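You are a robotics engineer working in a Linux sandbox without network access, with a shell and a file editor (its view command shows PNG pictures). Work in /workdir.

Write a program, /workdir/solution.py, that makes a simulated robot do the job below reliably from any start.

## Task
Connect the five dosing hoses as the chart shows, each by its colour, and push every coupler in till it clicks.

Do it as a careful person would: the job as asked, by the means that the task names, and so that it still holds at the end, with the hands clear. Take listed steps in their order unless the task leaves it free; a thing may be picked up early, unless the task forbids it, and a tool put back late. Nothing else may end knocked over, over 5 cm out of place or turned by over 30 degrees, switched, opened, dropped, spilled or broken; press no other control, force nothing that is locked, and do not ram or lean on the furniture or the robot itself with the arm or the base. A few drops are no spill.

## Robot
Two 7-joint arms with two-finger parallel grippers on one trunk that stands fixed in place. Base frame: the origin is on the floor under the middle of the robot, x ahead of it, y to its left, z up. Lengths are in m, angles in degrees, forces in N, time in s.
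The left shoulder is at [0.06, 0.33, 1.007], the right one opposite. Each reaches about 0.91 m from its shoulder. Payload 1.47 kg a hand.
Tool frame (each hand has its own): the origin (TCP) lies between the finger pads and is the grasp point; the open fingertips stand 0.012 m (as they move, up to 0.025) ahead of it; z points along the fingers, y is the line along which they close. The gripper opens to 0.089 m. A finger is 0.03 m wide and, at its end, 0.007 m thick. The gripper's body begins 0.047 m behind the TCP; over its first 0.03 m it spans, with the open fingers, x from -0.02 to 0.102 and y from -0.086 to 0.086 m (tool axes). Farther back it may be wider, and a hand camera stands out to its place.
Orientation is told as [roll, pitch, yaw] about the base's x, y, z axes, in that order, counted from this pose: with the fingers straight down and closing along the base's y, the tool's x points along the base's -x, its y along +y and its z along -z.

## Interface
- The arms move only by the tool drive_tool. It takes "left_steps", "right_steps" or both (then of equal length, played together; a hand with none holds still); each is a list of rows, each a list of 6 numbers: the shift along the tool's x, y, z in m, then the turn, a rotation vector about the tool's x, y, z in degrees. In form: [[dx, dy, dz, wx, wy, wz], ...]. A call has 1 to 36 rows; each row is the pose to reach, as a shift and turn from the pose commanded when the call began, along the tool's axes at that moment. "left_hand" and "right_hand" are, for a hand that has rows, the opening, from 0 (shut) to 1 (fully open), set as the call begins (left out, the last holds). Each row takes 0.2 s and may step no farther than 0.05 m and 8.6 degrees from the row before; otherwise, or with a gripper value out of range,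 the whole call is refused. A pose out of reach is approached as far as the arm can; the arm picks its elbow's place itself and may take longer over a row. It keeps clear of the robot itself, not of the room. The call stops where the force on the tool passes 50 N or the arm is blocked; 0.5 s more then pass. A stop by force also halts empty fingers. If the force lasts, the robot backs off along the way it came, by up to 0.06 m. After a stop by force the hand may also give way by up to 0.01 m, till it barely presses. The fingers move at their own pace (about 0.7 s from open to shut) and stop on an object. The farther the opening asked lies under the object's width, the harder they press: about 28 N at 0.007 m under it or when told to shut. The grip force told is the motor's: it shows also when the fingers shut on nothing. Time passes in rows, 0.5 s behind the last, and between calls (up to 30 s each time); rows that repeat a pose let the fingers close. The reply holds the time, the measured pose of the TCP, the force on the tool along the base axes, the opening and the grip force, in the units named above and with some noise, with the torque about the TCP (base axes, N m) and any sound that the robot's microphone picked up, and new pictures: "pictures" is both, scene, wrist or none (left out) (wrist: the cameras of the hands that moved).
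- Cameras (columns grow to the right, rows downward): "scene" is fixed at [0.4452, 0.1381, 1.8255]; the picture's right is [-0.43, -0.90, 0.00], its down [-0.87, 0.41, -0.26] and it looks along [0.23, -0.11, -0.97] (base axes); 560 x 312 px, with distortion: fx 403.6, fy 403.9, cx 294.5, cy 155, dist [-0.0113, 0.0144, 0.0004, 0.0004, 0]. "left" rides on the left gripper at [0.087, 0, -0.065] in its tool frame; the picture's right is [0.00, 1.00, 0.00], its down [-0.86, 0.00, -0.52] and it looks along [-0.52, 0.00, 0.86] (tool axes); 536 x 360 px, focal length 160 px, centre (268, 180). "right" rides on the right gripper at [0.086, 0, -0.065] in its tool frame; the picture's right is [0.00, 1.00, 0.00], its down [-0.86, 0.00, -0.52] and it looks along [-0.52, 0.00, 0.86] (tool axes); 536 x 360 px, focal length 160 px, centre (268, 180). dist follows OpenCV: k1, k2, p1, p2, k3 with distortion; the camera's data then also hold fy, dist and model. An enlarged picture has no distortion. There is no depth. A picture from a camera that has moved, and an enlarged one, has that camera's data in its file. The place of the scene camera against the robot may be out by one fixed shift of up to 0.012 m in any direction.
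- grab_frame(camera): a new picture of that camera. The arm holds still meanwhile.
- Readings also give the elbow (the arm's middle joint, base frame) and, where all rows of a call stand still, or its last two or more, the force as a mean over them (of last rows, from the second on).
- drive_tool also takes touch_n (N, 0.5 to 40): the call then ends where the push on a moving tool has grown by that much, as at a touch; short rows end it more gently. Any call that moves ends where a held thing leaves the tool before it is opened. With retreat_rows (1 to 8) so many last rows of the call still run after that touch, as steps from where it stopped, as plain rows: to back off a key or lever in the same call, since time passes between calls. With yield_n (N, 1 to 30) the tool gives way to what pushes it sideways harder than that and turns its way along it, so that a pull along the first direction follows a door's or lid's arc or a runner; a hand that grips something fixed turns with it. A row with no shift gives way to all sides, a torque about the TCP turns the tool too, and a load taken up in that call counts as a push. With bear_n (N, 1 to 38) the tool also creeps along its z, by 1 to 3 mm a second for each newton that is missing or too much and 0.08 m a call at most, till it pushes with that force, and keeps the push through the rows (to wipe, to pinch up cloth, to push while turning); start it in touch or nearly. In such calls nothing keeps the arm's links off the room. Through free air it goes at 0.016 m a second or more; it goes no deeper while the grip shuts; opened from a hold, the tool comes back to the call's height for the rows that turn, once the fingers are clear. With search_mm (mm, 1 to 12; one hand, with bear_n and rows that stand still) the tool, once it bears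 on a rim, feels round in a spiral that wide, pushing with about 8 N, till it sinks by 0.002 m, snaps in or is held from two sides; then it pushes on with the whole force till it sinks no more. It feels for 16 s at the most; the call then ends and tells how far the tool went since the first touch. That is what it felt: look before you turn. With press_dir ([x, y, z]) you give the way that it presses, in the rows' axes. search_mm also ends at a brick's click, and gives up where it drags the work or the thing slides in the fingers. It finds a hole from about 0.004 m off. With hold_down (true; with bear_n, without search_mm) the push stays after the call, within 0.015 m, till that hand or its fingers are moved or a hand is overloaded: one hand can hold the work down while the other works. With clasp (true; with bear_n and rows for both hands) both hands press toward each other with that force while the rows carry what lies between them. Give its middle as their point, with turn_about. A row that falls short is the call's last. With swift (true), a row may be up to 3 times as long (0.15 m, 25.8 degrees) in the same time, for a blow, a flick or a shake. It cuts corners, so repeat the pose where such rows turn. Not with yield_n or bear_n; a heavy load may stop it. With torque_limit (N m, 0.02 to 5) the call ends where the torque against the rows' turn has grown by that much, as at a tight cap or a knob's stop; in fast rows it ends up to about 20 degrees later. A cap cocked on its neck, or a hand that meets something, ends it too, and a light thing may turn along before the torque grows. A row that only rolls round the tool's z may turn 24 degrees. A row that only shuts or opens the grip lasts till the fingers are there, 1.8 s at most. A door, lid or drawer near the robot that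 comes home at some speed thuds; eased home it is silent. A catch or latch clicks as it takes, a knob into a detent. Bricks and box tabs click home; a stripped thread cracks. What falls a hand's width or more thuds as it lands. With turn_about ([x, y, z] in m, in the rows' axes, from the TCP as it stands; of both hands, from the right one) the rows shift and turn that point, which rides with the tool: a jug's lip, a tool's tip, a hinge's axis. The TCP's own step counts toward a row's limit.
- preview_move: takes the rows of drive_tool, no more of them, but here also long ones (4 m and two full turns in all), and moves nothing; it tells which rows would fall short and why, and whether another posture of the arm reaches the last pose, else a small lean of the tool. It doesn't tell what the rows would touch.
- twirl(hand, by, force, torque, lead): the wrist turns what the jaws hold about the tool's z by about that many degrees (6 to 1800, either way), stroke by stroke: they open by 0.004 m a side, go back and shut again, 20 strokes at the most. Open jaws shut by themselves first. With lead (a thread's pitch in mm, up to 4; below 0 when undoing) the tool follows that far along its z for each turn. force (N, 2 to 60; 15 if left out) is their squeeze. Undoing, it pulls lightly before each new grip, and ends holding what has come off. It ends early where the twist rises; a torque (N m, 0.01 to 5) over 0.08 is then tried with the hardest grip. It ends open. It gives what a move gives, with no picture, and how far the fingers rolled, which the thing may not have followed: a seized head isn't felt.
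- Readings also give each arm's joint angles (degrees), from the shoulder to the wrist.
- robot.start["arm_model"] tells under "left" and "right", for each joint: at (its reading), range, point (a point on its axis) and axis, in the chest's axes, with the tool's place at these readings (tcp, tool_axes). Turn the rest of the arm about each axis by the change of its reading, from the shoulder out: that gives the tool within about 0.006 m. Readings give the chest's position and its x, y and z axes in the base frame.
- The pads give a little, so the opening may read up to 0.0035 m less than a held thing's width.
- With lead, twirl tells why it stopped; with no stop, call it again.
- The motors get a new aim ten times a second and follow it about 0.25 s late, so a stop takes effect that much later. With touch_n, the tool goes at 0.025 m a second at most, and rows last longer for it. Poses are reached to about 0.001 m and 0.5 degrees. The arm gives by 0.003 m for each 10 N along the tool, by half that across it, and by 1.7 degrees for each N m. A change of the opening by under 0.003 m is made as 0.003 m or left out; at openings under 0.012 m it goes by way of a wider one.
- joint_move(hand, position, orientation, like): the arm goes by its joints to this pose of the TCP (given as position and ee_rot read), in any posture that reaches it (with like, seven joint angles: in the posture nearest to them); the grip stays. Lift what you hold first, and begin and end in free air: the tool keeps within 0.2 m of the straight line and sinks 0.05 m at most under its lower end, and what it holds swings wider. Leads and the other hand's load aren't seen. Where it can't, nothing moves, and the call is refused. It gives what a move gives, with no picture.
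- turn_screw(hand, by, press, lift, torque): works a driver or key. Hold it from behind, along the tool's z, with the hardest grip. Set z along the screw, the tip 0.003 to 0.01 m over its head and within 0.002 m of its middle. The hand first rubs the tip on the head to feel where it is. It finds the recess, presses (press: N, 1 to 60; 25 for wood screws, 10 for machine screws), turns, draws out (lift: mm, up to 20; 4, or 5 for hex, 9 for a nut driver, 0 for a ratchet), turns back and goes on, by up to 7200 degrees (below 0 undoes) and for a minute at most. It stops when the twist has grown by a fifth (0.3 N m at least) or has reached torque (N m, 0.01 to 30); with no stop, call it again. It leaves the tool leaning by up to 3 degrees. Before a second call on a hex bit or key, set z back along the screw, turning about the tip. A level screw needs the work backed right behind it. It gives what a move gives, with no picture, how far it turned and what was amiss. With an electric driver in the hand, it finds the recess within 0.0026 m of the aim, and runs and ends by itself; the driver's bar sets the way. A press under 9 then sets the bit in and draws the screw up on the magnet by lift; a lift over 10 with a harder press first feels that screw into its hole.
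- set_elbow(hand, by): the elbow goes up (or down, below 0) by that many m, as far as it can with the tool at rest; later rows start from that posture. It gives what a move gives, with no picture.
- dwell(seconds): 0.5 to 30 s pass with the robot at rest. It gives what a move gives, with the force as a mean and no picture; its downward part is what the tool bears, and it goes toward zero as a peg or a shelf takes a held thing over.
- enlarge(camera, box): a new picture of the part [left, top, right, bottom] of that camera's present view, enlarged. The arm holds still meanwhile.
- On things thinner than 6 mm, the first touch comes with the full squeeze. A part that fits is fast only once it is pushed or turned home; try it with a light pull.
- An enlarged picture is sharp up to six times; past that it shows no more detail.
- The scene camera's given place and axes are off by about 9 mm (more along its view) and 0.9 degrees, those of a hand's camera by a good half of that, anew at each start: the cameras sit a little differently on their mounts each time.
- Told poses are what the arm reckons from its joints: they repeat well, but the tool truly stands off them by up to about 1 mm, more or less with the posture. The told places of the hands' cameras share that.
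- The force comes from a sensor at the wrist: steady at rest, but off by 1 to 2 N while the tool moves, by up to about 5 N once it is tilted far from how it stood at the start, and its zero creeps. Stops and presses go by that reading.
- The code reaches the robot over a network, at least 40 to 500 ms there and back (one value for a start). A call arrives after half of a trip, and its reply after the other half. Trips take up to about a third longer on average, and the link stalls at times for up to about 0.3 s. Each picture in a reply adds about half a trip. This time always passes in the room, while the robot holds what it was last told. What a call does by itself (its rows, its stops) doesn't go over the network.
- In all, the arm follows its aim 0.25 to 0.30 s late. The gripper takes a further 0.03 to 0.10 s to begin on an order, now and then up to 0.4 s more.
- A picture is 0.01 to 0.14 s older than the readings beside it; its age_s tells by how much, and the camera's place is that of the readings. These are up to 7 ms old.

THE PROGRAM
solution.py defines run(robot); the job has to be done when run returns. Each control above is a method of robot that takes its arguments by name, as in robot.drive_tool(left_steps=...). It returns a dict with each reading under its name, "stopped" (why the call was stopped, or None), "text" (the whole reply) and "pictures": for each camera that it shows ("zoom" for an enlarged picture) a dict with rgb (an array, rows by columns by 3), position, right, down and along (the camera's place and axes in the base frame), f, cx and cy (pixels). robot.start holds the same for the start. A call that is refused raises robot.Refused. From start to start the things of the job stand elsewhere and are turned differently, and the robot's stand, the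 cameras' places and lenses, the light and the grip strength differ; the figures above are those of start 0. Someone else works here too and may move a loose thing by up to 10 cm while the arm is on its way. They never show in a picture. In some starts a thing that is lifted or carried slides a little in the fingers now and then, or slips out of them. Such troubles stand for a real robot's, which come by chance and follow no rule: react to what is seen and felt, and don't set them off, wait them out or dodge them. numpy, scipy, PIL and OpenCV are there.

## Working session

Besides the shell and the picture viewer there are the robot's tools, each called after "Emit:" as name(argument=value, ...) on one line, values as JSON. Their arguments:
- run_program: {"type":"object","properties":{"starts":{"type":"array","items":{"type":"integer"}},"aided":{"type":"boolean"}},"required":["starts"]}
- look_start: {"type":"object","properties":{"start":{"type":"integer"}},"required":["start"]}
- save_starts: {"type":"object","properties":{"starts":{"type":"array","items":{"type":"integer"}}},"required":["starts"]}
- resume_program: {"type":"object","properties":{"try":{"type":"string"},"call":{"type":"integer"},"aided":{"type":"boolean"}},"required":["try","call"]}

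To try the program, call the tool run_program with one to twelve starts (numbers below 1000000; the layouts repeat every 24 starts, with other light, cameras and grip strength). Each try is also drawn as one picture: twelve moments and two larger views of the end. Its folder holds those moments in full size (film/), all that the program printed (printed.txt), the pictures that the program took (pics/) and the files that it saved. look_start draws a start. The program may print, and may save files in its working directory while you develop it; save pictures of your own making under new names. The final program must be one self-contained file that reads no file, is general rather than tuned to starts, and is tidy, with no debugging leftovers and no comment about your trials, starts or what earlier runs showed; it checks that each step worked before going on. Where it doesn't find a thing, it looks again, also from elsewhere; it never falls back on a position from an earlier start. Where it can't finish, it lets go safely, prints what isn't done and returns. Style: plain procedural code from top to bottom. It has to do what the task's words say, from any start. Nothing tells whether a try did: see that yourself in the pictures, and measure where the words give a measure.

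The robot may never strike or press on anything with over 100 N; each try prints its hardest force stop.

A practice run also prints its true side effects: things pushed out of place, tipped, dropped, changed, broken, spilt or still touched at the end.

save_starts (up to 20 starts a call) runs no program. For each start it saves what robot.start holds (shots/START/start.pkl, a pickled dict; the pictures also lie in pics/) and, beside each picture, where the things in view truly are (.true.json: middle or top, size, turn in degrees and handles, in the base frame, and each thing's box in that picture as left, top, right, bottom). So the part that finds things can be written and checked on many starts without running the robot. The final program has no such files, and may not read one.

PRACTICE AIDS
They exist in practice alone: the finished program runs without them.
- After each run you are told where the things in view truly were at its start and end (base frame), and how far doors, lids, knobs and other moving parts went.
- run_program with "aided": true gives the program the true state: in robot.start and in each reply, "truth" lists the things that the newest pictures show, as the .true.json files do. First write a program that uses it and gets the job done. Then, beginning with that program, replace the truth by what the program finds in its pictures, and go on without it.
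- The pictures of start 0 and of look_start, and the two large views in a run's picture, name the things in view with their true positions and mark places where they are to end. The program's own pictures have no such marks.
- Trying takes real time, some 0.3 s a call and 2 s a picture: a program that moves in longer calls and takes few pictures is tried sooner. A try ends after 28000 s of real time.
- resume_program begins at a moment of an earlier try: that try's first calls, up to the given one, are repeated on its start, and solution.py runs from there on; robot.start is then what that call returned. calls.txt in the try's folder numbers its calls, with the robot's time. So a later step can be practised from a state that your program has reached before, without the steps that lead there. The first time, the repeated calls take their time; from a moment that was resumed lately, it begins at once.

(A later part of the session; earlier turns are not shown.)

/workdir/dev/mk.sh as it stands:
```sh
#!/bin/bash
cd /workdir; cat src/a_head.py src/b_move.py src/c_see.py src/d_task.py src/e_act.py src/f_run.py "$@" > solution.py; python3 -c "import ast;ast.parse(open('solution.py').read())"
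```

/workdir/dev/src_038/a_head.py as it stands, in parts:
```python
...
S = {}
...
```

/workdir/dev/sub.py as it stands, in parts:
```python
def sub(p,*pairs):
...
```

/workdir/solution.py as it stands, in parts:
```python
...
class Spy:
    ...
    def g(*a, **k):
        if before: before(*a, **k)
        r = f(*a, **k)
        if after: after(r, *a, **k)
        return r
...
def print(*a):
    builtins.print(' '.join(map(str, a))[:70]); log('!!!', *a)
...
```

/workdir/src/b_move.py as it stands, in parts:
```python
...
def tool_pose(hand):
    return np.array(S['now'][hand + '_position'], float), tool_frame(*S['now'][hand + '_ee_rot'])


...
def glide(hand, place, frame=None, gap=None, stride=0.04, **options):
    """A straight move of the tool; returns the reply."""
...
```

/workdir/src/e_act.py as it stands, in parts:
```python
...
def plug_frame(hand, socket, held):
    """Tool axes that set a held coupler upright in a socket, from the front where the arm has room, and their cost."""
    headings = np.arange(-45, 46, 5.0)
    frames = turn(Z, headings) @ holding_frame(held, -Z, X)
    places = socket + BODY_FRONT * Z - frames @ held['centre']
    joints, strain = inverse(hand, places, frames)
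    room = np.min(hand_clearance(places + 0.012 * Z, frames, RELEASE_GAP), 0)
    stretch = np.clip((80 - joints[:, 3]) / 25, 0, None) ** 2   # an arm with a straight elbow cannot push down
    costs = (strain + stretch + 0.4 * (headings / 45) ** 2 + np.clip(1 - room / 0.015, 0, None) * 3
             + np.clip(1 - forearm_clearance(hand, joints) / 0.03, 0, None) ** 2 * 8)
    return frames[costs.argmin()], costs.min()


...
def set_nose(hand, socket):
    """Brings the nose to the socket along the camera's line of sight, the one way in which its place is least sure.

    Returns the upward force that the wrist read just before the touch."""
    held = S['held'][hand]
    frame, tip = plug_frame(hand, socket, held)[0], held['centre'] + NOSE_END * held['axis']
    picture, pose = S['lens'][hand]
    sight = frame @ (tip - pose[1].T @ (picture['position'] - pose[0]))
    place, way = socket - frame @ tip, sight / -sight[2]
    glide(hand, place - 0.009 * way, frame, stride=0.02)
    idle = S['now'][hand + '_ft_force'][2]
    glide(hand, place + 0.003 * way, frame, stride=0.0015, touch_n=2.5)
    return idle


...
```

```bash
cd /workdir && sed -n 395,560p runs/039_start9/log.txt | cut -c1-175 | grep -v "enlarge\|grab_frame"
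```

```text
 484.4 #270 drive r  [0.679, -0.1343, 0.8262] [ 20  52  -1 119   5 -67   0]  F [-0.1, -0.1, -2.4] gap 0.03  
 486.0 === END purple [0, 1, 2, 3, 4, 6, 8, 9] [[0.582, 0.563, 0.751], [0.565, 0.222, 0.751]]
 486.0 #271 joint r  [0.5372, 0.0087, 0.839] [ 36  24   1 137   3 -28  -1] dq 1 F [0.8, -0.4, -1.2] gap 0.03  
 487.8 #272 joint r  [0.395, 0.1525, 0.8516] [ 54  19   1 124  -2  11   2] dq 1 F [0.7, -0.8, -1.6] gap 0.03  
 489.5 #275 joint r  [0.4552, 0.2919, 0.9106] [56 41  2 75 -2 42  1] dq 2 F [0.4, -0.7, -1.0] gap 0.03  
 492.5   spots purple 1 [[0.563, 0.222, 0.752]]
 492.5   measure purple [0.5641 0.219  0.7484] [-0.06 -1.    0.02] edges 36 match 0.90 err [-0.9  0.   0.4] tilt 91/90
 492.5   leans left {3: 3.75, 10: 3.12, 16: 2.9, 22: 2.22, 28: 2.3}
 492.5   leans right {3: 1.95, 10: 0.08, 16: 0.38, 22: 0.65, 28: 0.89}
 492.5   grip left [0.564 0.219 0.748] cost 4.12 depth 0.005 lean 10 z [-0.01 -0.17 -0.98]
 492.5   grip right [0.564 0.219 0.748] cost 4.29 depth 0.002 lean 3 z [ 0.25 -0.07 -0.96]
 492.5 #278 joint r  [0.4184, -0.1142, 0.9862] [ 32 -19   0 136  -2  52   1] dq 1 F [0.1, -0.7, -0.6] gap 0.03  
 499.1 #279 joint r  [0.3794, -0.5201, 1.0598] [-31 -33   0 136   0  62  -1] dq 0 F [-0.1, 0.2, -0.8] gap 0.03  
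 501.2 #280 drive l {'left_hand': 0.26} [0.3797, 0.5198, 1.0601] [-31 -33   0 136   0  62   0]  F [0.5, -0.9, -0.2] gap 0.0229  
 502.6 #281 joint l  [0.5654, 0.2395, 0.8175] [  4  20   3 118  13  42  84] dq 0 F [1.0, -1.1, 0.2] gap 0.0229  
 505.5   refit moved [ 0.7  0.2 -0.5] turned 0.4 edges 33 match 0.88 err [-0.2  0.2 -0.2] tilt 90/90
 505.5 #283 drive l  [0.5655, 0.2357, 0.7896] [  4  23   3 119  14  38  82]  F [0.5, -1.2, 0.4] gap 0.0229  
 507.3 #284 drive l {'touch_n': 3} [0.566, 0.2324, 0.7674] [  5  26   4 119  15  36  82]  F [0.3, -0.8, 0.3] gap 0.0229 stopped in row 9 (left hand): the force on the tool cha
 510.1 #285 drive l {'left_hand': 0.0} [0.5661, 0.2324, 0.7674] [  5  26   4 119  15  36  82]  F [0.9, -0.9, 0.0] gap 0.0185  
 511.6 #286 drive l {'touch_n': 20} [0.5659, 0.232, 0.7975] [  5  22   3 118  14  39  83]  F [0.2, -0.8, -0.4] gap 0.0185  
 514.0   held [-0.0111  0.0002  0.0238] lean 10.3 moved [-1.5  0.2  2.5] short 0.0090 edges 30 match 0.74 err [ 0.2 -1.1 -1.9] tilt 90/90
 514.0 #288 joint l  [0.5795, 0.0622, 0.8224] [ 31  29  -2 104  -6  43 106] dq 0 F [1.0, -1.5, -0.6] gap 0.0185  
 516.8 #289 joint l  [0.5927, -0.1087, 0.849] [ 53  42 -10  82 -24  46 127] dq 2 F [0.2, -0.8, -0.9] gap 0.0185  
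 518.4 #290 joint l  [0.6032, -0.1103, 0.846] [42 36 -4 98 -3 17 83] dq 0 F [0.1, -1.4, -0.6] gap 0.0185  
 520.5 #291 joint l  [0.6143, -0.1115, 0.8437] [ 38  39   4 107  19 -11  39] dq 0 F [0.5, -1.2, -0.2] gap 0.0185  
 522.4 #292 joint l  [0.6258, -0.1129, 0.841] [ 41  50  10 101  40 -39  -4] dq 0 F [0.4, -1.1, -0.7] gap 0.0185  
 524.4 #293 joint l  [0.6312, -0.1136, 0.8385] [ 44  60  13  88  50 -53 -24] dq 1 F [0.7, -1.1, -0.6] gap 0.0185  
 525.9 #294 joint l  [0.6368, -0.1142, 0.8371] [ 54  94  17  29  62 -68 -47] dq 1 F [0.3, -1.1, -0.4] gap 0.0185  
 528.0   socket 7 [ 0.7296 -0.175   0.7854] [ 0.1  0.3 -0. ]
 528.0   held [-0.0103 -0.0003  0.0215] lean 9.8 moved [ 0.8 -0.5 -2.3] short 0.0078 edges 29 match 0.69 err [-0.6  0.4  0. ] tilt 12/12
 528.0 #297 drive l  [0.6372, -0.1154, 0.8372] [ 54  96  16  26  63 -66 -49]  F [0.6, -1.3, -0.4] gap 0.0185  
 530.8 #298 drive l {'touch_n': 2.5} [0.6379, -0.1152, 0.8374] [ 55  96  16  25  64 -66 -49]  F [0.3, -1.0, -0.6] gap 0.0185  
 532.1   nose [-68.7  54.4  13.5] tilt 11.7
 532.1 #299 drive l {'touch_n': 7} [0.6375, -0.113, 0.8241] [ 59  96  -7  26  85 -61 -45]  F [0.4, -1.4, -0.6] gap 0.0185  
 535.5   push 7 False [-69.1  56.5   0.2] [0.02, -0.04, 0.23]
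 535.5 #300 drive l {'bear_n': 10, 'search_mm': 5} [0.637, -0.1111, 0.8197] [ 59  97  -8  27  85 -61 -44]  F [0.4, -1.1, -0.3] gap 0.0185  
 548.4   hole [-69.6  58.5  -4.2]
 548.4 #301 drive l {'touch_n': 25} [0.6365, -0.1112, 0.8153] [ 60  96 -12  29  89 -59 -42]  F [0.8, -1.1, -0.8] gap 0.0185  
 550.0   push 25 False [-70.3  58.3  -8.7] [0.01, -0.05, 0.18]
 550.0 #302 drive l {'touch_n': 20} [0.6368, -0.1106, 0.8369] [ 62  87 -14  44  87 -58 -35]  F [0.2, -1.0, -0.3] gap 0.0185  
 552.0   held [-0.0105 -0.0001  0.0215] lean 9.8 moved [-0.2  0.1 -0. ] short 0.0080 edges 29 match 0.70 err [ 0.3 -0.4 -0.5] tilt 12/12
 552.0 #304 drive l  [0.6412, -0.1147, 0.8373] [ 60  93 -12  30  89 -59 -45]  F [0.2, -1.1, -0.9] gap 0.0185  
 554.3 #305 drive l {'touch_n': 2.5} [0.6429, -0.1149, 0.8371] [ 60  94 -11  27  90 -59 -47]  F [0.3, -1.1, -0.8] gap 0.0185  
 555.5   nose [-64.3  55.   12.6] tilt 10.6
 555.5 #306 drive l {'touch_n': 7} [0.6421, -0.1127, 0.8246] [ 60  95 -12  29  90 -58 -45]  F [0.5, -1.2, -0.6] gap 0.0185  
 558.8   push 7 False [-65.2  57.1   0.1] [0.01, -0.02, 0.2]
 558.8 #307 drive l {'bear_n': 10, 'search_mm': 7} [0.6416, -0.1116, 0.8206] [ 60  96 -12  28  90 -58 -45]  F [0.3, -1.6, -0.9] gap 0.0185  
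 571.6   hole [-65.7  58.2  -3.9]
 571.6 #308 drive l {'touch_n': 25} [0.6412, -0.1105, 0.815] [ 59  98 -12  23  90 -58 -47]  F [0.7, -1.4, -0.4] gap 0.0185  
 573.4   push 25 False [-66.1  59.3  -9.5] [0.01, 0.0, 0.22]
 573.4 #309 drive l {'touch_n': 20} [0.6415, -0.1109, 0.8371] [ 62  87 -13  44  86 -58 -36]  F [0.7, -1.4, -0.5] gap 0.0185  
 575.5   held [-0.0103 -0.0007  0.0215] lean 9.8 moved [ 0.2 -0.5  0. ] short 0.0078 edges 28 match 0.71 err [-0.1 -0.1 -0.4] tilt 10/10
 575.5 #311 drive l  [0.6459, -0.1146, 0.8378] [ 60  92 -11  32  89 -58 -46]  F [0.5, -1.3, -0.7] gap 0.0185  
 578.0 #312 drive l {'touch_n': 2.5} [0.6474, -0.1142, 0.8371] [ 59  94 -11  28  90 -58 -48]  F [0.5, -1.1, -0.8] gap 0.0185  
 579.3   nose [-60.2  56.8  12.4] tilt 9.5
 579.3 #313 drive l {'touch_n': 7} [0.6458, -0.1121, 0.827] [ 60  94 -12  30  90 -58 -46]  F [0.6, -1.2, -0.6] gap 0.0185  
 581.9   push 7 False [-61.9  58.8   2.3] [0.0, -0.03, 0.2]
 581.9 #314 drive l {'bear_n': 10, 'search_mm': 10} [0.6453, -0.1109, 0.8214] [ 60  95 -12  28  90 -58 -46]  F [0.3, -1.5, -0.9] gap 0.0185  
 594.8   hole [-62.4  60.   -3.3]
 594.8 #315 drive l {'touch_n': 25} [0.645, -0.1101, 0.8155] [ 60  96 -12  28  90 -57 -45]  F [0.4, -1.7, -0.6] gap 0.0185  
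 596.8   push 25 False [-62.8  60.7  -9.3] [0.02, -0.03, 0.27]
 596.8 #316 drive l {'touch_n': 20} [0.6451, -0.1101, 0.8366] [ 62  87 -14  43  88 -57 -39]  F [0.4, -1.3, -0.8] gap 0.0185  
 598.8 #317 drive l {'left_hand': 0.0} [0.6452, -0.1101, 0.8367] [ 62  87 -14  43  88 -57 -39]  F [0.4, -1.1, -0.8] gap 0.0185  
 600.0   putting down RuntimeError: the purple coupler did not click in
 600.0 #318 drive l  [0.6289, -0.1104, 0.8932] [ 65  73 -15  61  85 -57 -34]  F [0.3, -1.3, -0.6] gap 0.0185  
 602.9 #319 joint l  [0.6224, -0.1272, 0.8684] [ 61  48 -11  94  65 -26   6] dq 0 F [0.5, -0.9, -0.1] gap 0.0185  
 604.7 #320 joint l  [0.6165, -0.1436, 0.8452] [50 42 -7 95 45  4 46] dq 0 F [0.6, -1.3, -0.6] gap 0.0185  
 606.8 #321 joint l  [0.6108, -0.1601, 0.8204] [41 49 -2 77 25 34 86] dq 0 F [0.5, -1.7, -0.3] gap 0.0185  
 608.6 #322 joint l  [0.6055, -0.1764, 0.7969] [ 41  68   0  40   7  65 126] dq 1 F [0.6, -1.5, -1.3] gap 0.0185  
 610.4 #323 drive l {'touch_n': 3} [0.6053, -0.1762, 0.7676] [ 41  70   0  42   8  62 125]  F [0.7, -1.2, 0.2] gap 0.0185 stopped in row 12 (left hand): the force on the tool 
 613.6 #324 drive l {'left_hand': 0.34} [0.6053, -0.1762, 0.7676] [ 41  70   0  42   8  62 125]  F [0.1, -1.2, 0.0] gap 0.03  
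 615.0 #325 drive l  [0.6052, -0.1697, 0.8119] [ 40  64   0  45   8  65 125]  F [0.1, -0.9, 0.0] gap 0.03  
 616.7   put down at [ 0.6044 -0.1902  0.7481]
 616.7 !!! purple hose: the purple coupler did not click in
 616.7 === END purple [0, 1, 2, 3, 4, 6, 8, 9] [[0.582, 0.563, 0.751], [0.604, -0.19, 0.748]]
 616.7 #326 joint l  [0.4923, 0.1763, 0.9359] [ 18   3   0 118   4  63  62] dq 0 F [0.5, -1.7, 0.1] gap 0.03  
 619.2 #327 joint l  [0.3802, 0.5194, 1.0598] [-31 -33   0 136   0  62   0] dq 0 F [0.2, -1.6, -0.4] gap 0.03  
 622.2 #328 joint r  [0.4342, -0.2602, 0.9081] [ 10 -27   0 164   0  18   0] dq 0 F [0.1, -0.6, -0.9] gap 0.03  
 624.1 #331 joint r  [0.4943, -0.1213, 0.9077] [ 20  -5   5 142   2  22  -1] dq 5 F [0.0, -0.4, -0.7] gap 0.03  
 627.2   spots purple 1 [[0.603, -0.187, 0.753]]
 627.2   measure purple [ 0.6037 -0.1897  0.7486] [-0.11 -0.99  0.02] edges 33 match 0.90 err [-0.3  0.3  0.6] tilt 91/90
 627.2   leans left {3: 3.75, 10: 3.12, 16: 2.9, 22: 2.22, 28: 2.3}
 627.2   leans right {3: 1.95, 10: 0.08, 16: 0.38, 22: 0.65, 28: 0.89}
 627.2   grip left [ 0.604 -0.19   0.749] cost 4.13 depth 0.005 lean 10 z [-0.02 -0.17 -0.98]
 627.2   grip right [ 0.604 -0.19   0.749] cost 1.06 depth 0.005 lean 10 z [-0.02 -0.17 -0.98]
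 627.2 #334 drive r {'right_hand': 0.26} [0.4942, -0.1201, 0.9077] [ 20  -5   6 141   1  22  -1]  F [0.3, -0.7, -0.9] gap 0.0229  
 633.3 #335 joint r  [0.606, -0.1687, 0.8171] [ 20  32  -1  98 -10  55 -58] dq 1 F [-0.2, -0.3, -0.7] gap 0.0229  
 635.4   refit moved [ 0.2 -0.4 -0.8] turned 0.5 edges 33 match 0.87 err [-0.1 -0.1 -0.2] tilt 90/90
 635.4 #337 drive r  [0.6049, -0.1742, 0.7895] [ 20  34  -1  99 -11  51 -58]  F [0.0, -0.6, -0.7] gap 0.0229  
 637.3 #338 drive r {'touch_n': 3} [0.6059, -0.1773, 0.7674] [ 19  36  -1 100 -11  48 -57]  F [-0.1, 0.0, -0.2] gap 0.0229 stopped in row 8 (right hand): the force on the tool
 640.0 #339 drive r {'right_hand': 0.0} [0.6058, -0.1773, 0.7674] [ 19  36  -1 100 -11  48 -57]  F [-0.2, 0.0, -0.6] gap 0.0185  
 641.4 #340 drive r {'touch_n': 20} [0.6059, -0.1773, 0.7976] [ 19  33  -1 100 -11  52 -58]  F [0.1, -0.5, -1.0] gap 0.0185  
 643.8   held [-0.0086 -0.0003  0.0203] lean 9.9 moved [ 0.9 -0.3 -0.9] short 0.0059 edges 31 match 0.80 err [0.3 0.9 1.1] tilt 90/90
 643.8 #342 joint r  [0.5986, -0.1455, 0.8197] [ 20  20  -1 129   3   4 -44] dq 1 F [0.2, -0.8, -1.4] gap 0.0185  
 647.2 #343 joint r  [0.5918, -0.114, 0.8417] [ 33  29  -2 139  22 -44 -32] dq 0 F [0.0, -0.5, -2.3] gap 0.0185  
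 649.1 #344 drive r  [0.6592, -0.1132, 0.8349] [ 33  62   0 108  36 -79 -15]  F [-0.3, 0.0, -2.9] gap 0.0185  
 651.4   socket 7 [ 0.7296 -0.1753  0.7855] [ 0.  -0.   0.1]
 651.4   held [-0.0071  0.0012  0.019 ] lean 9.3 moved [ 1.5  1.5 -1.3] short 0.0043 edges 33 match 0.76 err [-2.3  0.   2.9] tilt 12/11
 651.4 #347 drive r  [0.7082, -0.1754, 0.8318] [ 23  58  -1 110  23 -69  -3]  F [-0.1, 0.0, -2.8] gap 0.0185  
 654.9 #348 drive r {'touch_n': 2.5} [0.7116, -0.1744, 0.8239] [ 23  60  -1 108  24 -69  -3]  F [-0.6, -0.7, -2.8] gap 0.0185 stopped in row 8 (right hand): the force on the t
 657.3   nose [-0.5 -0.1  1.3] tilt 0.1
 657.3 #349 drive r {'touch_n': 7} [0.7113, -0.1745, 0.8236] [ 23  60  -1 108  24 -70  -3]  F [-0.1, -0.3, -2.8] gap 0.0185 stopped in row 5 (right hand): the force on the too
 659.1   push 7 False [-0.5 -0.3  1.1] [0.0, -0.36, 0.01]
 659.1 #350 drive r {'bear_n': 10, 'search_mm': 5} [0.7102, -0.1753, 0.8152] [ 23  62  -1 106  24 -71  -2]  F [-0.4, 0.0, -2.0] gap 0.0185 stopped in row 3 (right hand): it sa
 663.0   hole [-1.  -1.2 -7. ]
 663.0 #351 drive r {'touch_n': 25} [0.7108, -0.1752, 0.8088] [ 23  66  -2 104  24 -74  -2]  F [-0.3, 0.0, -0.2] gap 0.0185 stopped in row 17 (right hand): the force on the to
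 667.3   push 25 True [  1.   -1.2 -12.7] [-0.06, -0.42, -0.03]
 667.3 #352 drive r {'touch_n': 4.0} [0.7109, -0.1752, 0.809] [ 23  65  -1 104  24 -74  -2]  F [-0.4, 0.1, -3.8] gap 0.0185 stopped in row 5 (right hand): the force on the too
 669.1   holds -2.8 True
 669.1 #353 drive r {'right_hand': 0.34} [0.7109, -0.1752, 0.809] [ 23  65  -1 104  24 -74  -2]  F [-0.2, 0.1, -2.6] gap 0.03  
 670.5 #354 drive r  [0.6715, -0.175, 0.8183] [ 24  61   0 113  25 -79  -1]  F [0.1, 0.0, -2.8] gap 0.03  
 672.2 === END purple [0, 1, 2, 3, 4, 6, 7, 8, 9] [[0.683, 0.056, 0.76], [0.604, -0.19, 0.749]]
 672.2 #355 joint r  [0.5992, -0.261, 0.8796] [ 14  19   1 147  18 -44  -1] dq 0 F [0.2, -0.3, -2.0] gap 0.03  
 674.9 #356 joint r  [0.5263, -0.3471, 0.9403] [  2 -13   1 158  19  -8  -6] dq 6 F [-0.5, -0.4, -1.6] gap 0.03  
 676.6 #357 joint r  [0.38, -0.5198, 1.0602] [-31 -33   0 136   0  62   0] dq 0 F [-0.2, -0.6, -1.3] gap 0.03  
 679.0 #358 joint l  [0.5135, -0.0135, 0.8599] [ 36  15   1 128  -1  11   1] dq 1 F [0.1, -1.1, 0.0] gap 0.03  
 682.2 #361 joint l  [0.5724, 0.1254, 0.9204] [ 26   6  -5 126   1  26  -1] dq 4 F [0.4, -0.9, 0.1] gap 0.03  
 685.1   spots purple 1 [[0.675, 0.045, 0.762]]
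 685.1   measure purple [0.6741 0.0451 0.7614] [-0.12  0.66 -0.74] edges 40 match 0.83 err [ 0.1  0.1 -0.6] tilt 42/42
 685.1   leans left {8: 0.85, 10: 0.41, 16: 0.14, 22: 0.34, 28: 0.55}
 685.1   leans right {8: 0.82, 10: 0.39, 16: 0.13, 22: 0.34, 28: 0.54}
 685.1   grip left [0.674 0.045 0.761] cost 3.14 depth 0.002 lean 10 z [ 0.91 -0.02 -0.41]
 685.1   grip right [0.674 0.045 0.761] cost 2.53 depth 0.003 lean 22 z [ 0.87  0.24 -0.44]
 685.1 #364 joint l  [0.3805, 0.5193, 1.0596] [-31 -33   1 136   0  62   0] dq 0 F [0.3, -1.5, 0.0] gap 0.03  
 692.5 #365 drive r {'right_hand': 0.26} [0.3799, -0.5197, 1.0599] [-31 -33   0 136   0  62   0]  F [-0.2, -0.3, -0.8] gap 0.0229  
 694.7 #366 joint r  [0.4966, -0.2484, 0.9295] [ 12 -17   0 157  17   6  19] dq 0 F [0.1, -0.9, -1.4] gap 0.0229  
 696.8 #367 joint r  [0.6128, 0.0222, 0.7999] [ 46  51  -2 114  34 -50  38] dq 0 F [0.2, -0.5, -2.5] gap 0.0229  
 699.2   refit moved [-0.5 -0.2  1.2] turned 0.2 edges 33 match 0.80 err [-0.4 -0.1  0.6] tilt 42/42
 699.2 #369 drive r  [0.6365, 0.0287, 0.7882] [ 45  55  -3 108  33 -48  38]  F [0.1, -0.4, -2.1] gap 0.0229  
 701.0 #370 drive r {'touch_n': 3} [0.6577, 0.0335, 0.7782] [ 44  58  -4 102  33 -45  37]  F [0.0, -0.3, -1.8] gap 0.0229  
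 703.4 #371 drive r {'right_hand': 0.0} [0.6575, 0.0339, 0.7787] [ 44  58  -3 102  32 -46  38]  F [0.1, -0.4, -1.7] gap 0.0159  
 704.8 #372 drive r {'touch_n': 20} [0.6579, 0.0344, 0.8085] [ 45  54  -4 105  34 -44  36]  F [0.5, -0.6, -2.5] gap 0.0159  
 707.2   held [-0.0089 -0.0002  0.0239] lean 22.6 moved [ 0.1 -0.2  0.3] short 0.0069 edges 22 match 0.51 err [-0.7 -0.2  0.7] tilt 42/42
 707.2 #374 joint r  [0.639, -0.0739, 0.8663] [ 29  38   0 128  12 -53  14] dq 0 F [-0.4, -0.2, -2.3] gap 0.0159  
 710.0 #375 joint r  [0.6584, -0.0735, 0.8663] [ 26  40   0 125   6 -52  -1] dq 0 F [0.0, -0.6, -2.2] gap 0.0159  
 711.3   socket 5 [ 0.7258 -0.0059  0.8106] [0.1 0.3 0.2]
 711.3   held [-0.0091 -0.0006  0.0244] lean 22.5 moved [-0.2 -0.4  0.5] short 0.0073 edges 20 match 0.61 err [-0.9  0.7  0.6] tilt 1/1
 711.3 #378 drive r  [0.7052, -0.0134, 0.8644] [ 32  47  -1 108  14 -43  -6]  F [-0.1, -0.6, -2.0] gap 0.0159  
 714.5 #379 drive r {'touch_n': 2.5} [0.7079, -0.0122, 0.8533] [ 31  49  -1 106  14 -43  -5]  F [-0.8, -0.2, -1.5] gap 0.0159 stopped in row 9 (right hand): the force on the t
 717.6   nose [-0.3  0.8 -2.1] tilt 0.1
```

```bash
cd /workdir && sed -n 40,75p runs/039_start78/log.txt | cut -c1-230 | grep -v "enlarge\|grab_frame"; echo; sed -n 400,470p runs/039_start33/log.txt | cut -c1-200 | grep -v "enlarge\|grab_frame"
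```

```text
  56.0   spots green 1 [[0.658, -0.44, 0.752]]
  56.0   measure green [ 0.6588 -0.4425  0.748 ] [-0.02 -1.   -0.  ] edges 32 match 0.91 err [0.8 0.5 0. ] tilt 90/90
  56.0   leans right {3: 0.82, 10: 0.01, 16: 0.21, 22: 0.41, 28: 0.61}
  56.0   grip right [ 0.659 -0.442  0.748] cost 2.01 depth 0.002 lean 10 z [ 0.17 -0.18 -0.97]
  56.0 #40 drive r {'right_hand': 0.26} [0.5481, -0.3727, 0.9107] [-15  -4  10 140   2  22  -1]  F [0.1, -0.2, 0.0] gap 0.0223  
  60.4 #41 joint r  [0.6474, -0.4205, 0.8199] [ -4  28  -3 109 -14  34 -84] dq 0 F [0.0, -0.2, -0.2] gap 0.0223  
  62.9   refit moved [-0.1 -0.1 -0.1] turned 0.3 edges 35 match 0.88 err [0.7 0.4 0.4] tilt 90/90
  62.9 #43 drive r  [0.6505, -0.4256, 0.7915] [ -4  31  -4 108 -14  30 -83]  F [0.1, -0.2, -0.4] gap 0.0223  
  64.3 #44 drive r {'touch_n': 3} [0.6559, -0.4298, 0.7699] [ -5  35  -3 107 -15  28 -83]  F [-0.3, 0.0, 1.7] gap 0.0229  
  66.6 #45 drive r {'right_hand': 0.0} [0.6561, -0.4302, 0.7708] [ -5  35  -3 107 -15  28 -83]  F [0.1, -0.4, 3.4] gap 0.0171  
  68.1 #46 drive r {'touch_n': 20} [0.6556, -0.4298, 0.7988] [ -5  31  -3 107 -14  31 -84]  F [0.0, -0.2, -0.3] gap 0.0 stopped in row 8 (right hand): the held thing left the tool; the commanded pose is now the measured  
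  70.7 #47 drive r {'right_hand': 0.0} [0.6556, -0.4298, 0.7987] [ -5  31  -3 107 -14  31 -84]  F [0.0, -0.2, -0.2] gap 0.0  
  71.8   putting down RuntimeError: the coupler did not come up with the fingers
  71.8 #48 drive r  [0.6466, -0.43, 0.855] [ -6  24  -2 108 -13  37 -86]  F [0.3, 0.0, -0.2] gap 0.0  
  74.2 #49 joint r  [0.6357, -0.4335, 0.8009] [ -5  32  -3 102 -11  45 -88] dq 0 F [-0.3, 0.3, -0.2] gap 0.0  
  75.3 #50 drive r {'touch_n': 3} [0.6352, -0.4322, 0.7666] [ -4  36  -3 102 -12  41 -87]  F [0.3, 0.0, 0.3] gap 0.0 stopped in row 12 (right hand): the force on the tool changed by as much as was asked; the commanded 
  78.6 #51 drive r {'right_hand': 0.34} [0.6356, -0.4325, 0.7671] [ -4  36  -3 102 -12  41 -87]  F [0.3, 0.0, 1.7] gap 0.0299  
  80.0 #52 drive r  [0.635, -0.4254, 0.8108] [ -4  31  -3 102 -12  46 -88]  F [0.2, 0.1, -0.3] gap 0.0299  
  81.5   put down at [ 0.6356 -0.4453  0.7484]
  81.5 !!! green hose: the coupler did not come up with the fingers
  81.5 === END green [] [[0.664, -0.15, 0.753], [0.659, -0.442, 0.748]]
  81.5 #53 joint r  [0.4896, -0.5122, 0.8483] [-21   1  -2 150  -2   3   2] dq 2 F [0.4, -0.3, -0.4] gap 0.0299  
  84.1 #56 joint r  [0.5496, -0.3719, 0.9086] [-12  -3   7 140   1  22  -1] dq 6 F [0.2, -0.1, -0.1] gap 0.0299  
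  85.8   spots green 1 [[0.672, -0.442, 0.752]]
  85.8   measure green [ 0.6736 -0.4448  0.7484] [ 0.07 -1.    0.01] edges 35 match 0.91 err [0.6 0.2 0.4] tilt 90/90
  85.8   leans right {3: 0.82, 10: 0.01, 16: 0.21, 22: 0.41, 28: 0.61}
  85.8   grip right [ 0.674 -0.445  0.748] cost 2.79 depth 0.002 lean 3 z [ 0.26 -0.03 -0.96]
  85.8 #59 drive r {'right_hand': 0.26} [0.5493, -0.3724, 0.9085] [-12  -3   7 140   1  22  -1]  F [0.2, -0.2, -0.2] gap 0.0229  
  89.0 #60 joint r  [0.6536, -0.4334, 0.8188] [ -12   27    2  112    0   26 -103] dq 1 F [0.0, 0.1, -0.1] gap 0.0229  

 444.8   measure purple [0.5634 0.22   0.7482] [-0.05 -1.    0.  ] edges 36 match 0.89 err [-1.6  1.   0.2] tilt 90/90
 444.8   leans left {3: 3.72, 10: 3.28, 16: 2.89, 22: 2.18, 28: 2.28}
 444.8   leans right {3: 1.9, 10: 0.14, 16: 0.37, 22: 0.59, 28: 0.86}
 444.8   grip left [0.563 0.22  0.748] cost 3.93 depth 0.003 lean 22 z [-0.02 -0.37 -0.93]
 444.8   grip right [0.563 0.22  0.748] cost 4.12 depth 0.002 lean 3 z [ 0.26 -0.06 -0.96]
 444.8 #274 joint r  [0.4175, -0.1146, 0.9857] [ 31 -19   0 136   0  52   0] dq 0 F [0.3, -0.4, 0.0] gap 0.0296  
 450.8 #275 joint r  [0.38, -0.5202, 1.06] [-30 -33  -1 136   0  62   0] dq 0 F [0.4, -0.2, -0.2] gap 0.0296  
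 452.9 #276 drive l {'left_hand': 0.26} [0.38, 0.52, 1.0597] [-30 -33   0 136   0  62   0]  F [0.3, 0.0, 0.2] gap 0.0228  
 454.1 #277 joint l  [0.5649, 0.2551, 0.8144] [ -3  21   4 118  29  46  67] dq 0 F [0.1, 0.2, 0.2] gap 0.0228  
 456.3   refit moved [ 1.9 -0.7 -0. ] turned 0.0 edges 32 match 0.85 err [0.3 0.4 0.1] tilt 90/90
 456.3 #279 drive l  [0.5667, 0.2459, 0.7893] [ -2  25   5 118  30  42  66]  F [0.4, -0.2, 0.3] gap 0.0228  
 457.7 #280 drive l {'touch_n': 3} [0.566, 0.2366, 0.769] [ -2  27   6 118  31  39  66]  F [0.1, -0.2, 0.7] gap 0.0228 stopped in row 9 (left hand): the force on the tool changed by as much as was ask
 460.2 #281 drive l {'left_hand': 0.0} [0.5661, 0.2368, 0.7692] [ -2  27   6 118  31  39  66]  F [0.5, 0.2, 0.9] gap 0.0184  
 461.5 #282 drive l {'touch_n': 20} [0.5659, 0.2366, 0.7991] [ -2  23   5 118  30  43  68]  F [0.4, -0.2, -0.1] gap 0.0184  
 463.7   held [-0.0103  0.0003  0.0281] lean 21.4 moved [-2.   0.3  2.1] short 0.0098 edges 26 match 0.70 err [ 0.2 -2.5 -1.2] tilt 90/90
 463.7 #284 joint l  [0.5778, 0.1075, 0.8157] [ 19  25   2 111  14  38  84] dq 7 F [-1.5, -5.4, 1.4] gap 0.0 stopped (left hand): the held thing left the tool; the commanded pose is now the measured o
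 466.2 #285 drive l {'left_hand': 0.0} [0.5813, 0.1174, 0.8139] [ 19  26   1 111  14  38  84]  F [0.3, 0.0, 0.3] gap 0.0  
 467.2   putting down RuntimeError: the left arm met something: stopped (left hand): the held thing left the tool; the commanded pose is now the measured one
 467.2 #286 drive l  [0.5805, 0.1171, 0.8703] [ 19  20   0 110  13  46  86]  F [0.5, -0.3, 0.1] gap 0.0  
 469.8 #287 joint l  [0.6096, 0.0423, 0.8] [18 36  6 99 26 40 91] dq 1 F [0.4, -0.2, 0.5] gap 0.0  
 471.1 #288 drive l {'touch_n': 3} [0.6101, 0.0424, 0.7682] [18 40  6 99 27 37 89]  F [0.6, -0.3, 0.8] gap 0.0 stopped in row 13 (left hand): the force on the tool changed by as much as was asked; the
 474.4 #289 drive l {'left_hand': 0.34} [0.6101, 0.0426, 0.7691] [18 40  6 98 27 37 89]  F [1.1, 0.8, 2.4] gap 0.0296  
 475.6 #290 drive l  [0.6105, 0.0571, 0.8109] [ 17  34   5 100  26  42  89]  F [0.2, -0.1, 0.3] gap 0.03  
 477.0   put down at [0.6096 0.0224 0.7475]
 477.0 !!! purple hose: the left arm met something: stopped (left hand): the held thing left the tool; the commanded pose is now the measured one
 477.0 === END purple [0, 1, 2, 3, 4, 6, 8, 9] [[0.582, 0.565, 0.749], [0.576, 0.092, 0.748]]
 477.0 #291 joint l  [0.3797, 0.5196, 1.06] [-30 -33   0 136   0  62   0] dq 0 F [0.5, -0.1, 0.3] gap 0.03  
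 479.8 #292 joint r  [0.3927, -0.2487, 0.9531] [ 14 -44   0 165   0  33   0] dq 0 F [-0.1, -0.6, 0.3] gap 0.0296  
 481.7 #293 joint r  [0.4058, 0.0225, 0.8472] [ 41   5   4 145  -4   4   3] dq 4 F [0.5, -0.8, 0.6] gap 0.0296  
 483.6 #296 joint r  [0.4664, 0.1623, 0.9072] [ 52  22  -1 106   1  30   0] dq 1 F [0.1, -0.8, 0.4] gap 0.0296  
 485.6   spots purple 1 [[0.581, 0.159, 0.752]]
 485.6 #299 joint r  [0.4103, 0.0885, 0.8521] [ 51  12  -1 134   0   8   0] dq 0 F [0.2, -0.6, 0.0] gap 0.0296  
 487.6 #302 joint r  [0.4708, 0.2292, 0.912] [53 32  1 90 -1 36  1] dq 1 F [0.2, -0.8, 0.1] gap 0.0296  
 489.7   spots purple 1 [[0.58, 0.159, 0.752]]
 489.7   measure purple [0.5821 0.1562 0.7479] [-0.02 -1.    0.01] edges 36 match 0.90 err [-0.9  1.2 -0.1] tilt 90/90
 489.7   leans left {3: 3.72, 10: 3.28, 16: 2.89, 22: 2.18, 28: 2.28}
 489.7   leans right {3: 1.9, 10: 0.14, 16: 0.37, 22: 0.59, 28: 0.86}
 489.7   grip left [0.582 0.156 0.748] cost 4.22 depth 0.004 lean 16 z [-0.   -0.28 -0.96]
 489.7   grip right [0.582 0.156 0.748] cost 2.87 depth 0.005 lean 3 z [ 0.09 -0.05 -0.99]
 489.7 #305 drive r {'right_hand': 0.26} [0.4708, 0.2287, 0.9118] [53 32  1 90 -1 36  1]  F [0.1, -0.8, 0.1] gap 0.0224  
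 494.8 #306 joint r  [0.5766, 0.1686, 0.8179] [ 46  64   0  43  -6  72 -42] dq 1 F [0.1, -0.5, 0.4] gap 0.0224  
 496.6   refit moved [-0.2  0.3  0.2] turned 0.3 edges 39 match 0.88 err [-1.1  1.4  0.2] tilt 90/90
 496.6 #308 drive r  [0.5778, 0.1684, 0.7895] [ 46  66   0  44  -6  69 -41]  F [0.3, -0.5, 0.4] gap 0.0224  
 498.1 #309 drive r {'touch_n': 3} [0.5803, 0.1662, 0.7665] [ 45  68   0  45  -6  66 -41]  F [0.4, -0.5, 0.6] gap 0.0224  
 500.3 #310 drive r {'right_hand': 0.0} [0.5803, 0.1663, 0.7666] [ 45  68   0  45  -6  66 -41]  F [0.1, -0.4, 0.6] gap 0.0184  
 501.6 #311 drive r {'touch_n': 20} [0.5804, 0.166, 0.796] [ 45  66   0  44  -6  69 -42]  F [0.1, -0.4, -0.1] gap 0.0184  
 503.8   held [-0.0092 -0.0004  0.0201] lean 3.6 moved [-0.4 -0.4  1.1] short 0.0069 edges 32 match 0.84 err [-1.4  0.7 -1.5] tilt 90/90
 503.8 #313 joint r  [0.5827, 0.0253, 0.8183] [ 34  29   0 116   1   6 -34] dq 2 F [0.6, -0.5, 0.0] gap 0.0184  
 507.4 #314 joint r  [0.5833, -0.0445, 0.8291] [ 33  27  -3 134   5 -26 -30] dq 2 F [0.6, -0.5, -0.1] gap 0.0184  
 508.9 #315 drive r  [0.5853, -0.1144, 0.8403] [ 31  35  -4 140  12 -58 -28]  F [0.7, -0.5, 0.4] gap 0.0184  
 510.7 #316 drive r  [0.659, -0.1139, 0.8322] [ 31  67   1 104  32 -85 -14]  F [1.1, -0.4, 0.5] gap 0.0184  
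 512.8   socket 7 [ 0.7298 -0.1741  0.7847] [ 0.1  0.5 -0.2]
 512.8   held [-0.0099 -0.0007  0.0208] lean 2.5 moved [-0.6 -0.3  0.7] short 0.0077 edges 32 match 0.83 err [ 0.2  1.2 -1.8] tilt 11/11
 512.8 #319 drive r  [0.7037, -0.1751, 0.8308] [ 22  64   0 106  23 -77  -4]  F [1.0, -0.3, 0.6] gap 0.0184  
 515.6 #320 drive r {'touch_n': 2.5} [0.7109, -0.1747, 0.8199] [ 22  66   0 102  22 -77  -3]  F [0.4, -0.4, 0.8] gap 0.0184 stopped in row 10 (right hand): the force on the tool changed by as much as 
 518.7   nose [ 1.5  0.4 -2.5] tilt 0.2
 518.7 #321 drive r {'touch_n': 7} [0.7108, -0.1748, 0.8201] [ 22  67   0 102  22 -78  -3]  F [0.8, -0.4, 0.9] gap 0.0184 stopped in row 5 (right hand): the force on the tool changed by as much as was
```

```bash
cd /workdir && cat > /tmp/ed.py <<'E'
import sys; sys.path.insert(0,'dev')
from sub import sub
sub('src/e_act.py',
("np.clip((80 - joints[:, 3]) / 25, 0, None) ** 2","np.clip((80 - joints[:, 3]) / 12, 0, None) ** 2"),
("""    idle = S['now'][hand + '_ft_force'][2]
    glide(hand, place + 0.003 * way""","""    if np.linalg.norm(tool_pose(hand)[0] - place + 0.009 * way) > 0.008:
        raise RuntimeError('the %s arm does not reach the socket' % hand)
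    idle = S['now'][hand + '_ft_force'][2]
    glide(hand, place + 0.003 * way"""))
E
python3 /tmp/ed.py && awk 'length>120' src/*.py; dev/mk.sh dev/hook.py; grep -n -B3 -A3 '!!! blue' runs/039_start27/log.txt | cut -c1-200 | head -30; awk '/=== END blue/{c++} c>=2' runs/039_start27/log.txt | grep -v "enlarge\|grab_frame\|joint" | cut -c1-180 | head -70
```

```text
208- 256.0 #149 drive r {'right_hand': 0.0} [0.656, -0.0038, 0.7768] [ 45  46 -12 110  20 -18 -59]  F [0.4, 0.8, 0.2] gap 0.0115  
209- 257.3 #150 drive r {'right_hand': 0.34} [0.6558, -0.0044, 0.7744] [ 45  46 -12 110  20 -18 -59]  F [0.7, 0.0, -1.6] gap 0.0301  
210- 258.6 #151 drive r  [0.6283, -0.0128, 0.8074] [ 48  38 -14 118  22 -18 -60]  F [0.6, 0.7, -3.1] gap 0.0304  
211: 260.2 !!! blue hose: the fingers missed it
212- 260.2 === END blue [1, 8, 9] [[0.61, 0.302, 0.748], [0.672, -0.008, 0.752]]
213- 260.2 #152 joint r  [0.5042, -0.2665, 0.934] [ 15 -16  -8 149  10  22 -30] dq 1 F [0.8, 0.5, -2.2] gap 0.0304  
214- 262.3 #153 joint r  [0.3797, -0.5197, 1.0604] [-31 -33   0 136   0  62   0] dq 0 F [0.2, 0.7, -1.6] gap 0.0304  
--
223- 271.4   measure blue [ 0.6735 -0.0134  0.7517] [-0.06 -0.94 -0.35] edges 28 match 0.89 err [ 0.5  0.6 -0.3] tilt 70/69
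224- 271.4   grip left [ 0.674 -0.013  0.752] cost inf
225- 271.4   grip right [ 0.674 -0.013  0.752] cost inf
226: 271.4 !!! blue hose: the fingers have no room at the blue coupler
227- 271.4 === END blue [1, 8, 9] [[0.61, 0.302, 0.748], [0.674, -0.013, 0.752]]
228- 271.4 === DRAW blue 4
229- 271.4 #161 joint l  [0.5453, 0.1576, 0.9146] [ 19   4   0 154  -1 -28   0] dq 0 F [1.0, 0.7, -2.9] gap 0.0301  
 233.8 === END blue [1, 8, 9] [[0.61, 0.302, 0.748], [0.707, -0.013, 0.76]]
 237.9   spots blue 1 [[0.672, -0.006, 0.757]]
 237.9   measure blue [ 0.6717 -0.0078  0.7523] [-0.09 -0.93 -0.36] edges 33 match 0.87 err [-0.3  0.2 -0.7] tilt 69/69
 237.9   leans left {8: 0.73, 10: 0.33, 16: 0.1, 22: 0.31, 28: 0.51}
 237.9   leans right {8: 1.38, 10: 0.62, 16: 0.19, 22: 0.38, 28: 0.59}
 237.9   grip left [ 0.672 -0.008  0.752] cost 5.15 depth -0.002 lean 22 z [ 0.74 -0.24 -0.63]
 237.9   grip right [ 0.672 -0.008  0.752] cost 6.00 depth -0.002 lean 22 z [ 0.74 -0.24 -0.63]
 237.9   grip left [ 0.672 -0.008  0.752] cost 5.27 depth -0.002 lean 0 z [ 0.6   0.23 -0.77]
 237.9   grip right [ 0.672 -0.008  0.752] cost 4.81 depth -0.002 lean 0 z [ 0.67  0.21 -0.72]
 245.9 #143 drive r {'right_hand': 0.26} [0.3805, -0.5202, 1.0604] [-30 -33   0 136   0  62   0]  F [0.2, 0.5, -1.2] gap 0.0229  
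 251.8   refit moved [-0.4  0.4  0.5] turned 0.2 edges 35 match 0.82 err [-0.7  0.6 -0.1] tilt 69/69
 251.8 #147 drive r  [0.639, -0.0093, 0.7908] [ 47  42 -14 115  22 -19 -60]  F [0.6, 0.7, -2.6] gap 0.0229  
 253.5 #148 drive r {'touch_n': 3} [0.6554, -0.0038, 0.7744] [ 45  46 -13 110  21 -18 -59]  F [0.4, 0.8, -3.0] gap 0.0229  
 256.0 #149 drive r {'right_hand': 0.0} [0.656, -0.0038, 0.7768] [ 45  46 -12 110  20 -18 -59]  F [0.4, 0.8, 0.2] gap 0.0115  
 257.3 #150 drive r {'right_hand': 0.34} [0.6558, -0.0044, 0.7744] [ 45  46 -12 110  20 -18 -59]  F [0.7, 0.0, -1.6] gap 0.0301  
 258.6 #151 drive r  [0.6283, -0.0128, 0.8074] [ 48  38 -14 118  22 -18 -60]  F [0.6, 0.7, -3.1] gap 0.0304  
 260.2 !!! blue hose: the fingers missed it
 260.2 === END blue [1, 8, 9] [[0.61, 0.302, 0.748], [0.672, -0.008, 0.752]]
 271.4   spots blue 1 [[0.673, -0.011, 0.755]]
 271.4   measure blue [ 0.6735 -0.0134  0.7517] [-0.06 -0.94 -0.35] edges 28 match 0.89 err [ 0.5  0.6 -0.3] tilt 70/69
 271.4   grip left [ 0.674 -0.013  0.752] cost inf
 271.4   grip right [ 0.674 -0.013  0.752] cost inf
 271.4 !!! blue hose: the fingers have no room at the blue coupler
 271.4 === END blue [1, 8, 9] [[0.61, 0.302, 0.748], [0.674, -0.013, 0.752]]
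 271.4 === DRAW blue 4
 277.8 #162 drive l  [0.5291, 0.256, 0.9206] [ 13  24  -5 161   0 -80   2]  F [1.3, 0.2, -3.7] gap 0.0301  
 286.5   hose places 16 [[0.688, 0.096, 0.821], [0.691, 0.111, 0.836], [0.694, 0.127, 0.851], [0.695, 0.143, 0.864], [0.698, 0.157, 0.878], [0.702, 0.172, 0.892], [0.704, 0.185, 0.
 286.5   grip left [0.688 0.096 0.821] cost 1.21 depth 0.009 lean 0 z [ 0.56  0.49 -0.67]
 286.5   grip right [0.688 0.096 0.821] cost 0.57 depth 0.009 lean 0 z [ 0.63  0.45 -0.64]
 291.4 #172 drive r {'right_hand': 0.26} [0.38, -0.5198, 1.0597] [-31 -33   0 136   0  62   0]  F [0.0, 0.0, -0.8] gap 0.0232  
 297.4 #175 drive r  [0.6658, 0.0854, 0.8509] [ 32  43   1 103  -5 -16 -26]  F [0.9, 0.1, -3.7] gap 0.0232  
 298.5 #176 drive r {'touch_n': 3} [0.6812, 0.0968, 0.8368] [ 33  47   1  97  -4 -14 -26]  F [0.3, 0.8, -3.4] gap 0.0232  
 301.6 #177 drive r {'right_hand': 0.0} [0.6798, 0.0985, 0.8355] [ 33  47   1  96  -4 -14 -26]  F [-1.2, 1.4, -3.3] gap 0.0047  
 303.1 #178 drive r {'touch_n': 6} [0.6845, 0.1111, 1.0124] [ 33  31   3  92  -4   7 -26]  F [0.9, 0.4, -3.7] gap 0.0047  
 310.9 #179 drive r {'touch_n': 6} [0.6476, 0.125, 1.0113] [ 57  29 -22  97  -9   6  -6]  F [0.4, -0.1, -3.8] gap 0.0047  
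 313.3 #180 drive r {'touch_n': 6} [0.638, 0.0999, 0.8696] [ 57  40 -24 106  -8 -13  -2]  F [1.0, 0.9, -3.4] gap 0.0047  
 319.8 #181 drive r {'right_hand': 0.34} [0.638, 0.0999, 0.8696] [ 57  40 -24 106  -8 -13  -2]  F [0.8, 0.8, -3.4] gap 0.0301  
 321.1 #182 drive r  [0.6102, 0.0864, 0.8996] [ 63  33 -29 114  -8 -13  -3]  F [1.0, 1.1, -3.4] gap 0.0301  
 322.7   drawn out [0.6094 0.0082 0.7398]
 333.5   spots blue 1 [[0.616, 0.013, 0.755]]
 333.5   measure blue [0.6151 0.0116 0.7515] [-0.55 -0.77 -0.33] edges 38 match 0.93 err [ 0.1  0.6 -0.5] tilt 71/69
 333.5   leans left {8: 0.73, 10: 0.33, 16: 0.1, 22: 0.31, 28: 0.51}
 333.5   leans right {8: 1.38, 10: 0.62, 16: 0.19, 22: 0.38, 28: 0.59}
 333.5   grip left [0.615 0.012 0.752] cost 0.42 depth 0.009 lean 16 z [ 0.23 -0.11 -0.97]
 333.5   grip right [0.615 0.012 0.752] cost 0.53 depth 0.009 lean 16 z [ 0.1  -0.   -0.99]
 333.5 #192 drive l {'left_hand': 0.26} [0.4992, 0.0783, 0.8997] [ 36   0  -6 137   0  21   0]  F [0.2, 0.3, -1.5] gap 0.0232  
 341.2   refit moved [ 0.1 -0.  -0. ] turned 1.3 edges 37 match 0.88 err [ 0.2  0.6 -0.5] tilt 69/69
 341.2 #195 drive l  [0.6117, 0.0229, 0.792] [ 30  35  -1 104  -1  27  80]  F [0.1, 0.0, -1.3] gap 0.0229  
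 342.8 #196 drive l {'touch_n': 3} [0.6165, 0.0195, 0.7692] [ 31  38  -1 102  -1  25  80]  F [-0.1, 0.7, -0.6] gap 0.0232 stopped in row 9 (left hand): the force on the tool change
 345.7 #197 drive l {'left_hand': 0.0} [0.6165, 0.0194, 0.7691] [ 31  38  -1 102  -1  25  80]  F [0.1, 0.3, -1.3] gap 0.0161  
 347.0 #198 drive l {'touch_n': 20} [0.6164, 0.0199, 0.7991] [ 31  35  -2 102  -1  28  80]  F [0.1, 0.6, -1.2] gap 0.0161  
 349.3   held [-0.0092 -0.0005  0.0176] lean 17.7 moved [-1.2 -0.5  0. ] short 0.0052 edges 25 match 0.73 err [-0.8 -0.7 -1.7] tilt 69/69
 353.2 #201 drive l  [0.663, 0.1288, 0.8629] [ 28  43  -8 126   6 -61   5]  F [1.3, 0.0, -4.1] gap 0.0161  
 355.2   socket 4 [0.7258 0.0664 0.8097] [-0.4  0.4 -0.4]
 355.2   held [-0.01   -0.0005  0.0173] lean 16.8 moved [-0.8  0.  -0.2] short 0.0060 edges 26 match 0.67 err [ 0.1  0.7 -1.9] tilt 1/1
 355.2 #204 drive l  [0.7093, 0.07, 0.8599] [ 32  50  -7 111  13 -53   1]  F [1.1, 0.1, -3.8] gap 0.0161  
 358.1 #205 drive l {'touch_n': 2.5} [0.7131, 0.0699, 0.8488] [ 32  52  -7 109  13 -54   1]  F [1.7, 0.3, -3.6] gap 0.0161  
 360.6   nose [ 1.   0.5 -2.4] tilt 0.3
 360.6 #206 drive l {'touch_n': 7} [0.7123, 0.0693, 0.8461] [ 32  53  -7 109  13 -54   1]  F [1.4, 0.0, -3.2] gap 0.0161 stopped in row 5 (left hand): the force on the tool changed
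 362.3   push 7 False [ 0.2 -0.1 -5.1] [-0.14, -0.44, -0.07]
 362.3   hole [ 0.2 -0.1 -5.1]
 362.3 #207 drive l {'touch_n': 25} [0.7127, 0.0692, 0.8352] [ 32  55  -7 107  13 -56   2]  F [1.0, 0.1, -1.0] gap 0.0161 stopped in row 21 (left hand): the force on the tool chang
 367.2   push 25 True [  1.1  -0.5 -15.8] [-0.14, -0.48, -0.04]
 367.2 #208 drive l {'touch_n': 4.0} [0.7131, 0.0692, 0.8354] [ 32  55  -7 108  13 -55   2]  F [4.1, -1.3, -3.3] gap 0.0161 stopped in row 4 (left hand): the force on the tool chan
 368.8   holds -3.8 True
 368.8 #209 drive l {'left_hand': 0.34} [0.7124, 0.07, 0.8353] [ 32  54  -7 108  13 -55   2]  F [1.4, -0.1, -3.8] gap 0.0301  
 370.1 #210 drive l  [0.6755, 0.0797, 0.8522] [ 32  48  -6 118  13 -59   2]  F [1.2, -0.1, -3.8] gap 0.0301  
 371.6 === END yellow [1, 4, 8, 9] [[0.616, 0.504, 0.75], [0.671, 0.047, 0.751]]
 383.3   spots yellow 1 [[0.614, 0.503, 0.751]]
 383.3   measure yellow [0.6149 0.5058 0.7481] [-0.04  1.    0.04] edges 33 match 0.91 err [-0.1  0.8  0.1] tilt 92/90
```

```bash
cd /workdir && rm -rf dev/src_039 && cp -r src dev/src_039 && dev/mk.sh && python3 - <<'E'
import ast,collections
src=open('solution.py').read(); t=ast.parse(src)
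names=collections.Counter(n.id for n in ast.walk(t) if isinstance(n,ast.Name) and isinstance(n.ctx,ast.Load))
top=[]
for n in t.body:
    if isinstance(n,ast.FunctionDef): top.append(n.name)
    elif isinstance(n,ast.Assign): top+= [x.id for tg in n.targets for x in ast.walk(tg) if isinstance(x,ast.Name)]
    elif isinstance(n,(ast.Import,ast.ImportFrom)): top+=[a.asname or a.name for a in n.names]
print('unused top:',[x for x in top if not names[x]])
for f in ast.walk(t):
    if isinstance(f,ast.FunctionDef):
        st={x.id for x in ast.walk(f) if isinstance(x,ast.Name) and isinstance(x.ctx,ast.Store)}|{a.arg for a in f.args.args}
        ld={x.id for x in ast.walk(f) if isinstance(x,ast.Name) and isinstance(x.ctx,ast.Load)}
        u=st-ld-{'_'}
        if u: print(f.name,u)
import builtins
alln=set(top)|set(dir(builtins))
for f in t.body:
    if isinstance(f,ast.FunctionDef):
        st={x.id for x in ast.walk(f) if isinstance(x,ast.Name) and isinstance(x.ctx,ast.Store)}|{a.arg for g in ast.walk(f) if isinstance(g,(ast.FunctionDef,ast.Lambda)) for a in g.args.args+([g.args.kwarg] if g.args.kwarg else [])}|{g.name for g in ast.walk(f) if isinstance(g,(ast.FunctionDef,ast.ExceptHandler))}
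        ld={x.id for x in ast.walk(f) if isinstance(x,ast.Name) and isinstance(x.ctx,ast.Load)}
        if ld-st-alln: print('undefined',f.name,ld-st-alln)
print(len(src.split('\n')))
E
grep -n "truth\|open(\|pickle\|log(" solution.py
```

```text
unused top: ['run']
undefined handier {'points'}
1490
660:    image = np.log(cv2.GaussianBlur(view['rgb'].astype(np.float32), (0, 0), 1) + 25)
```

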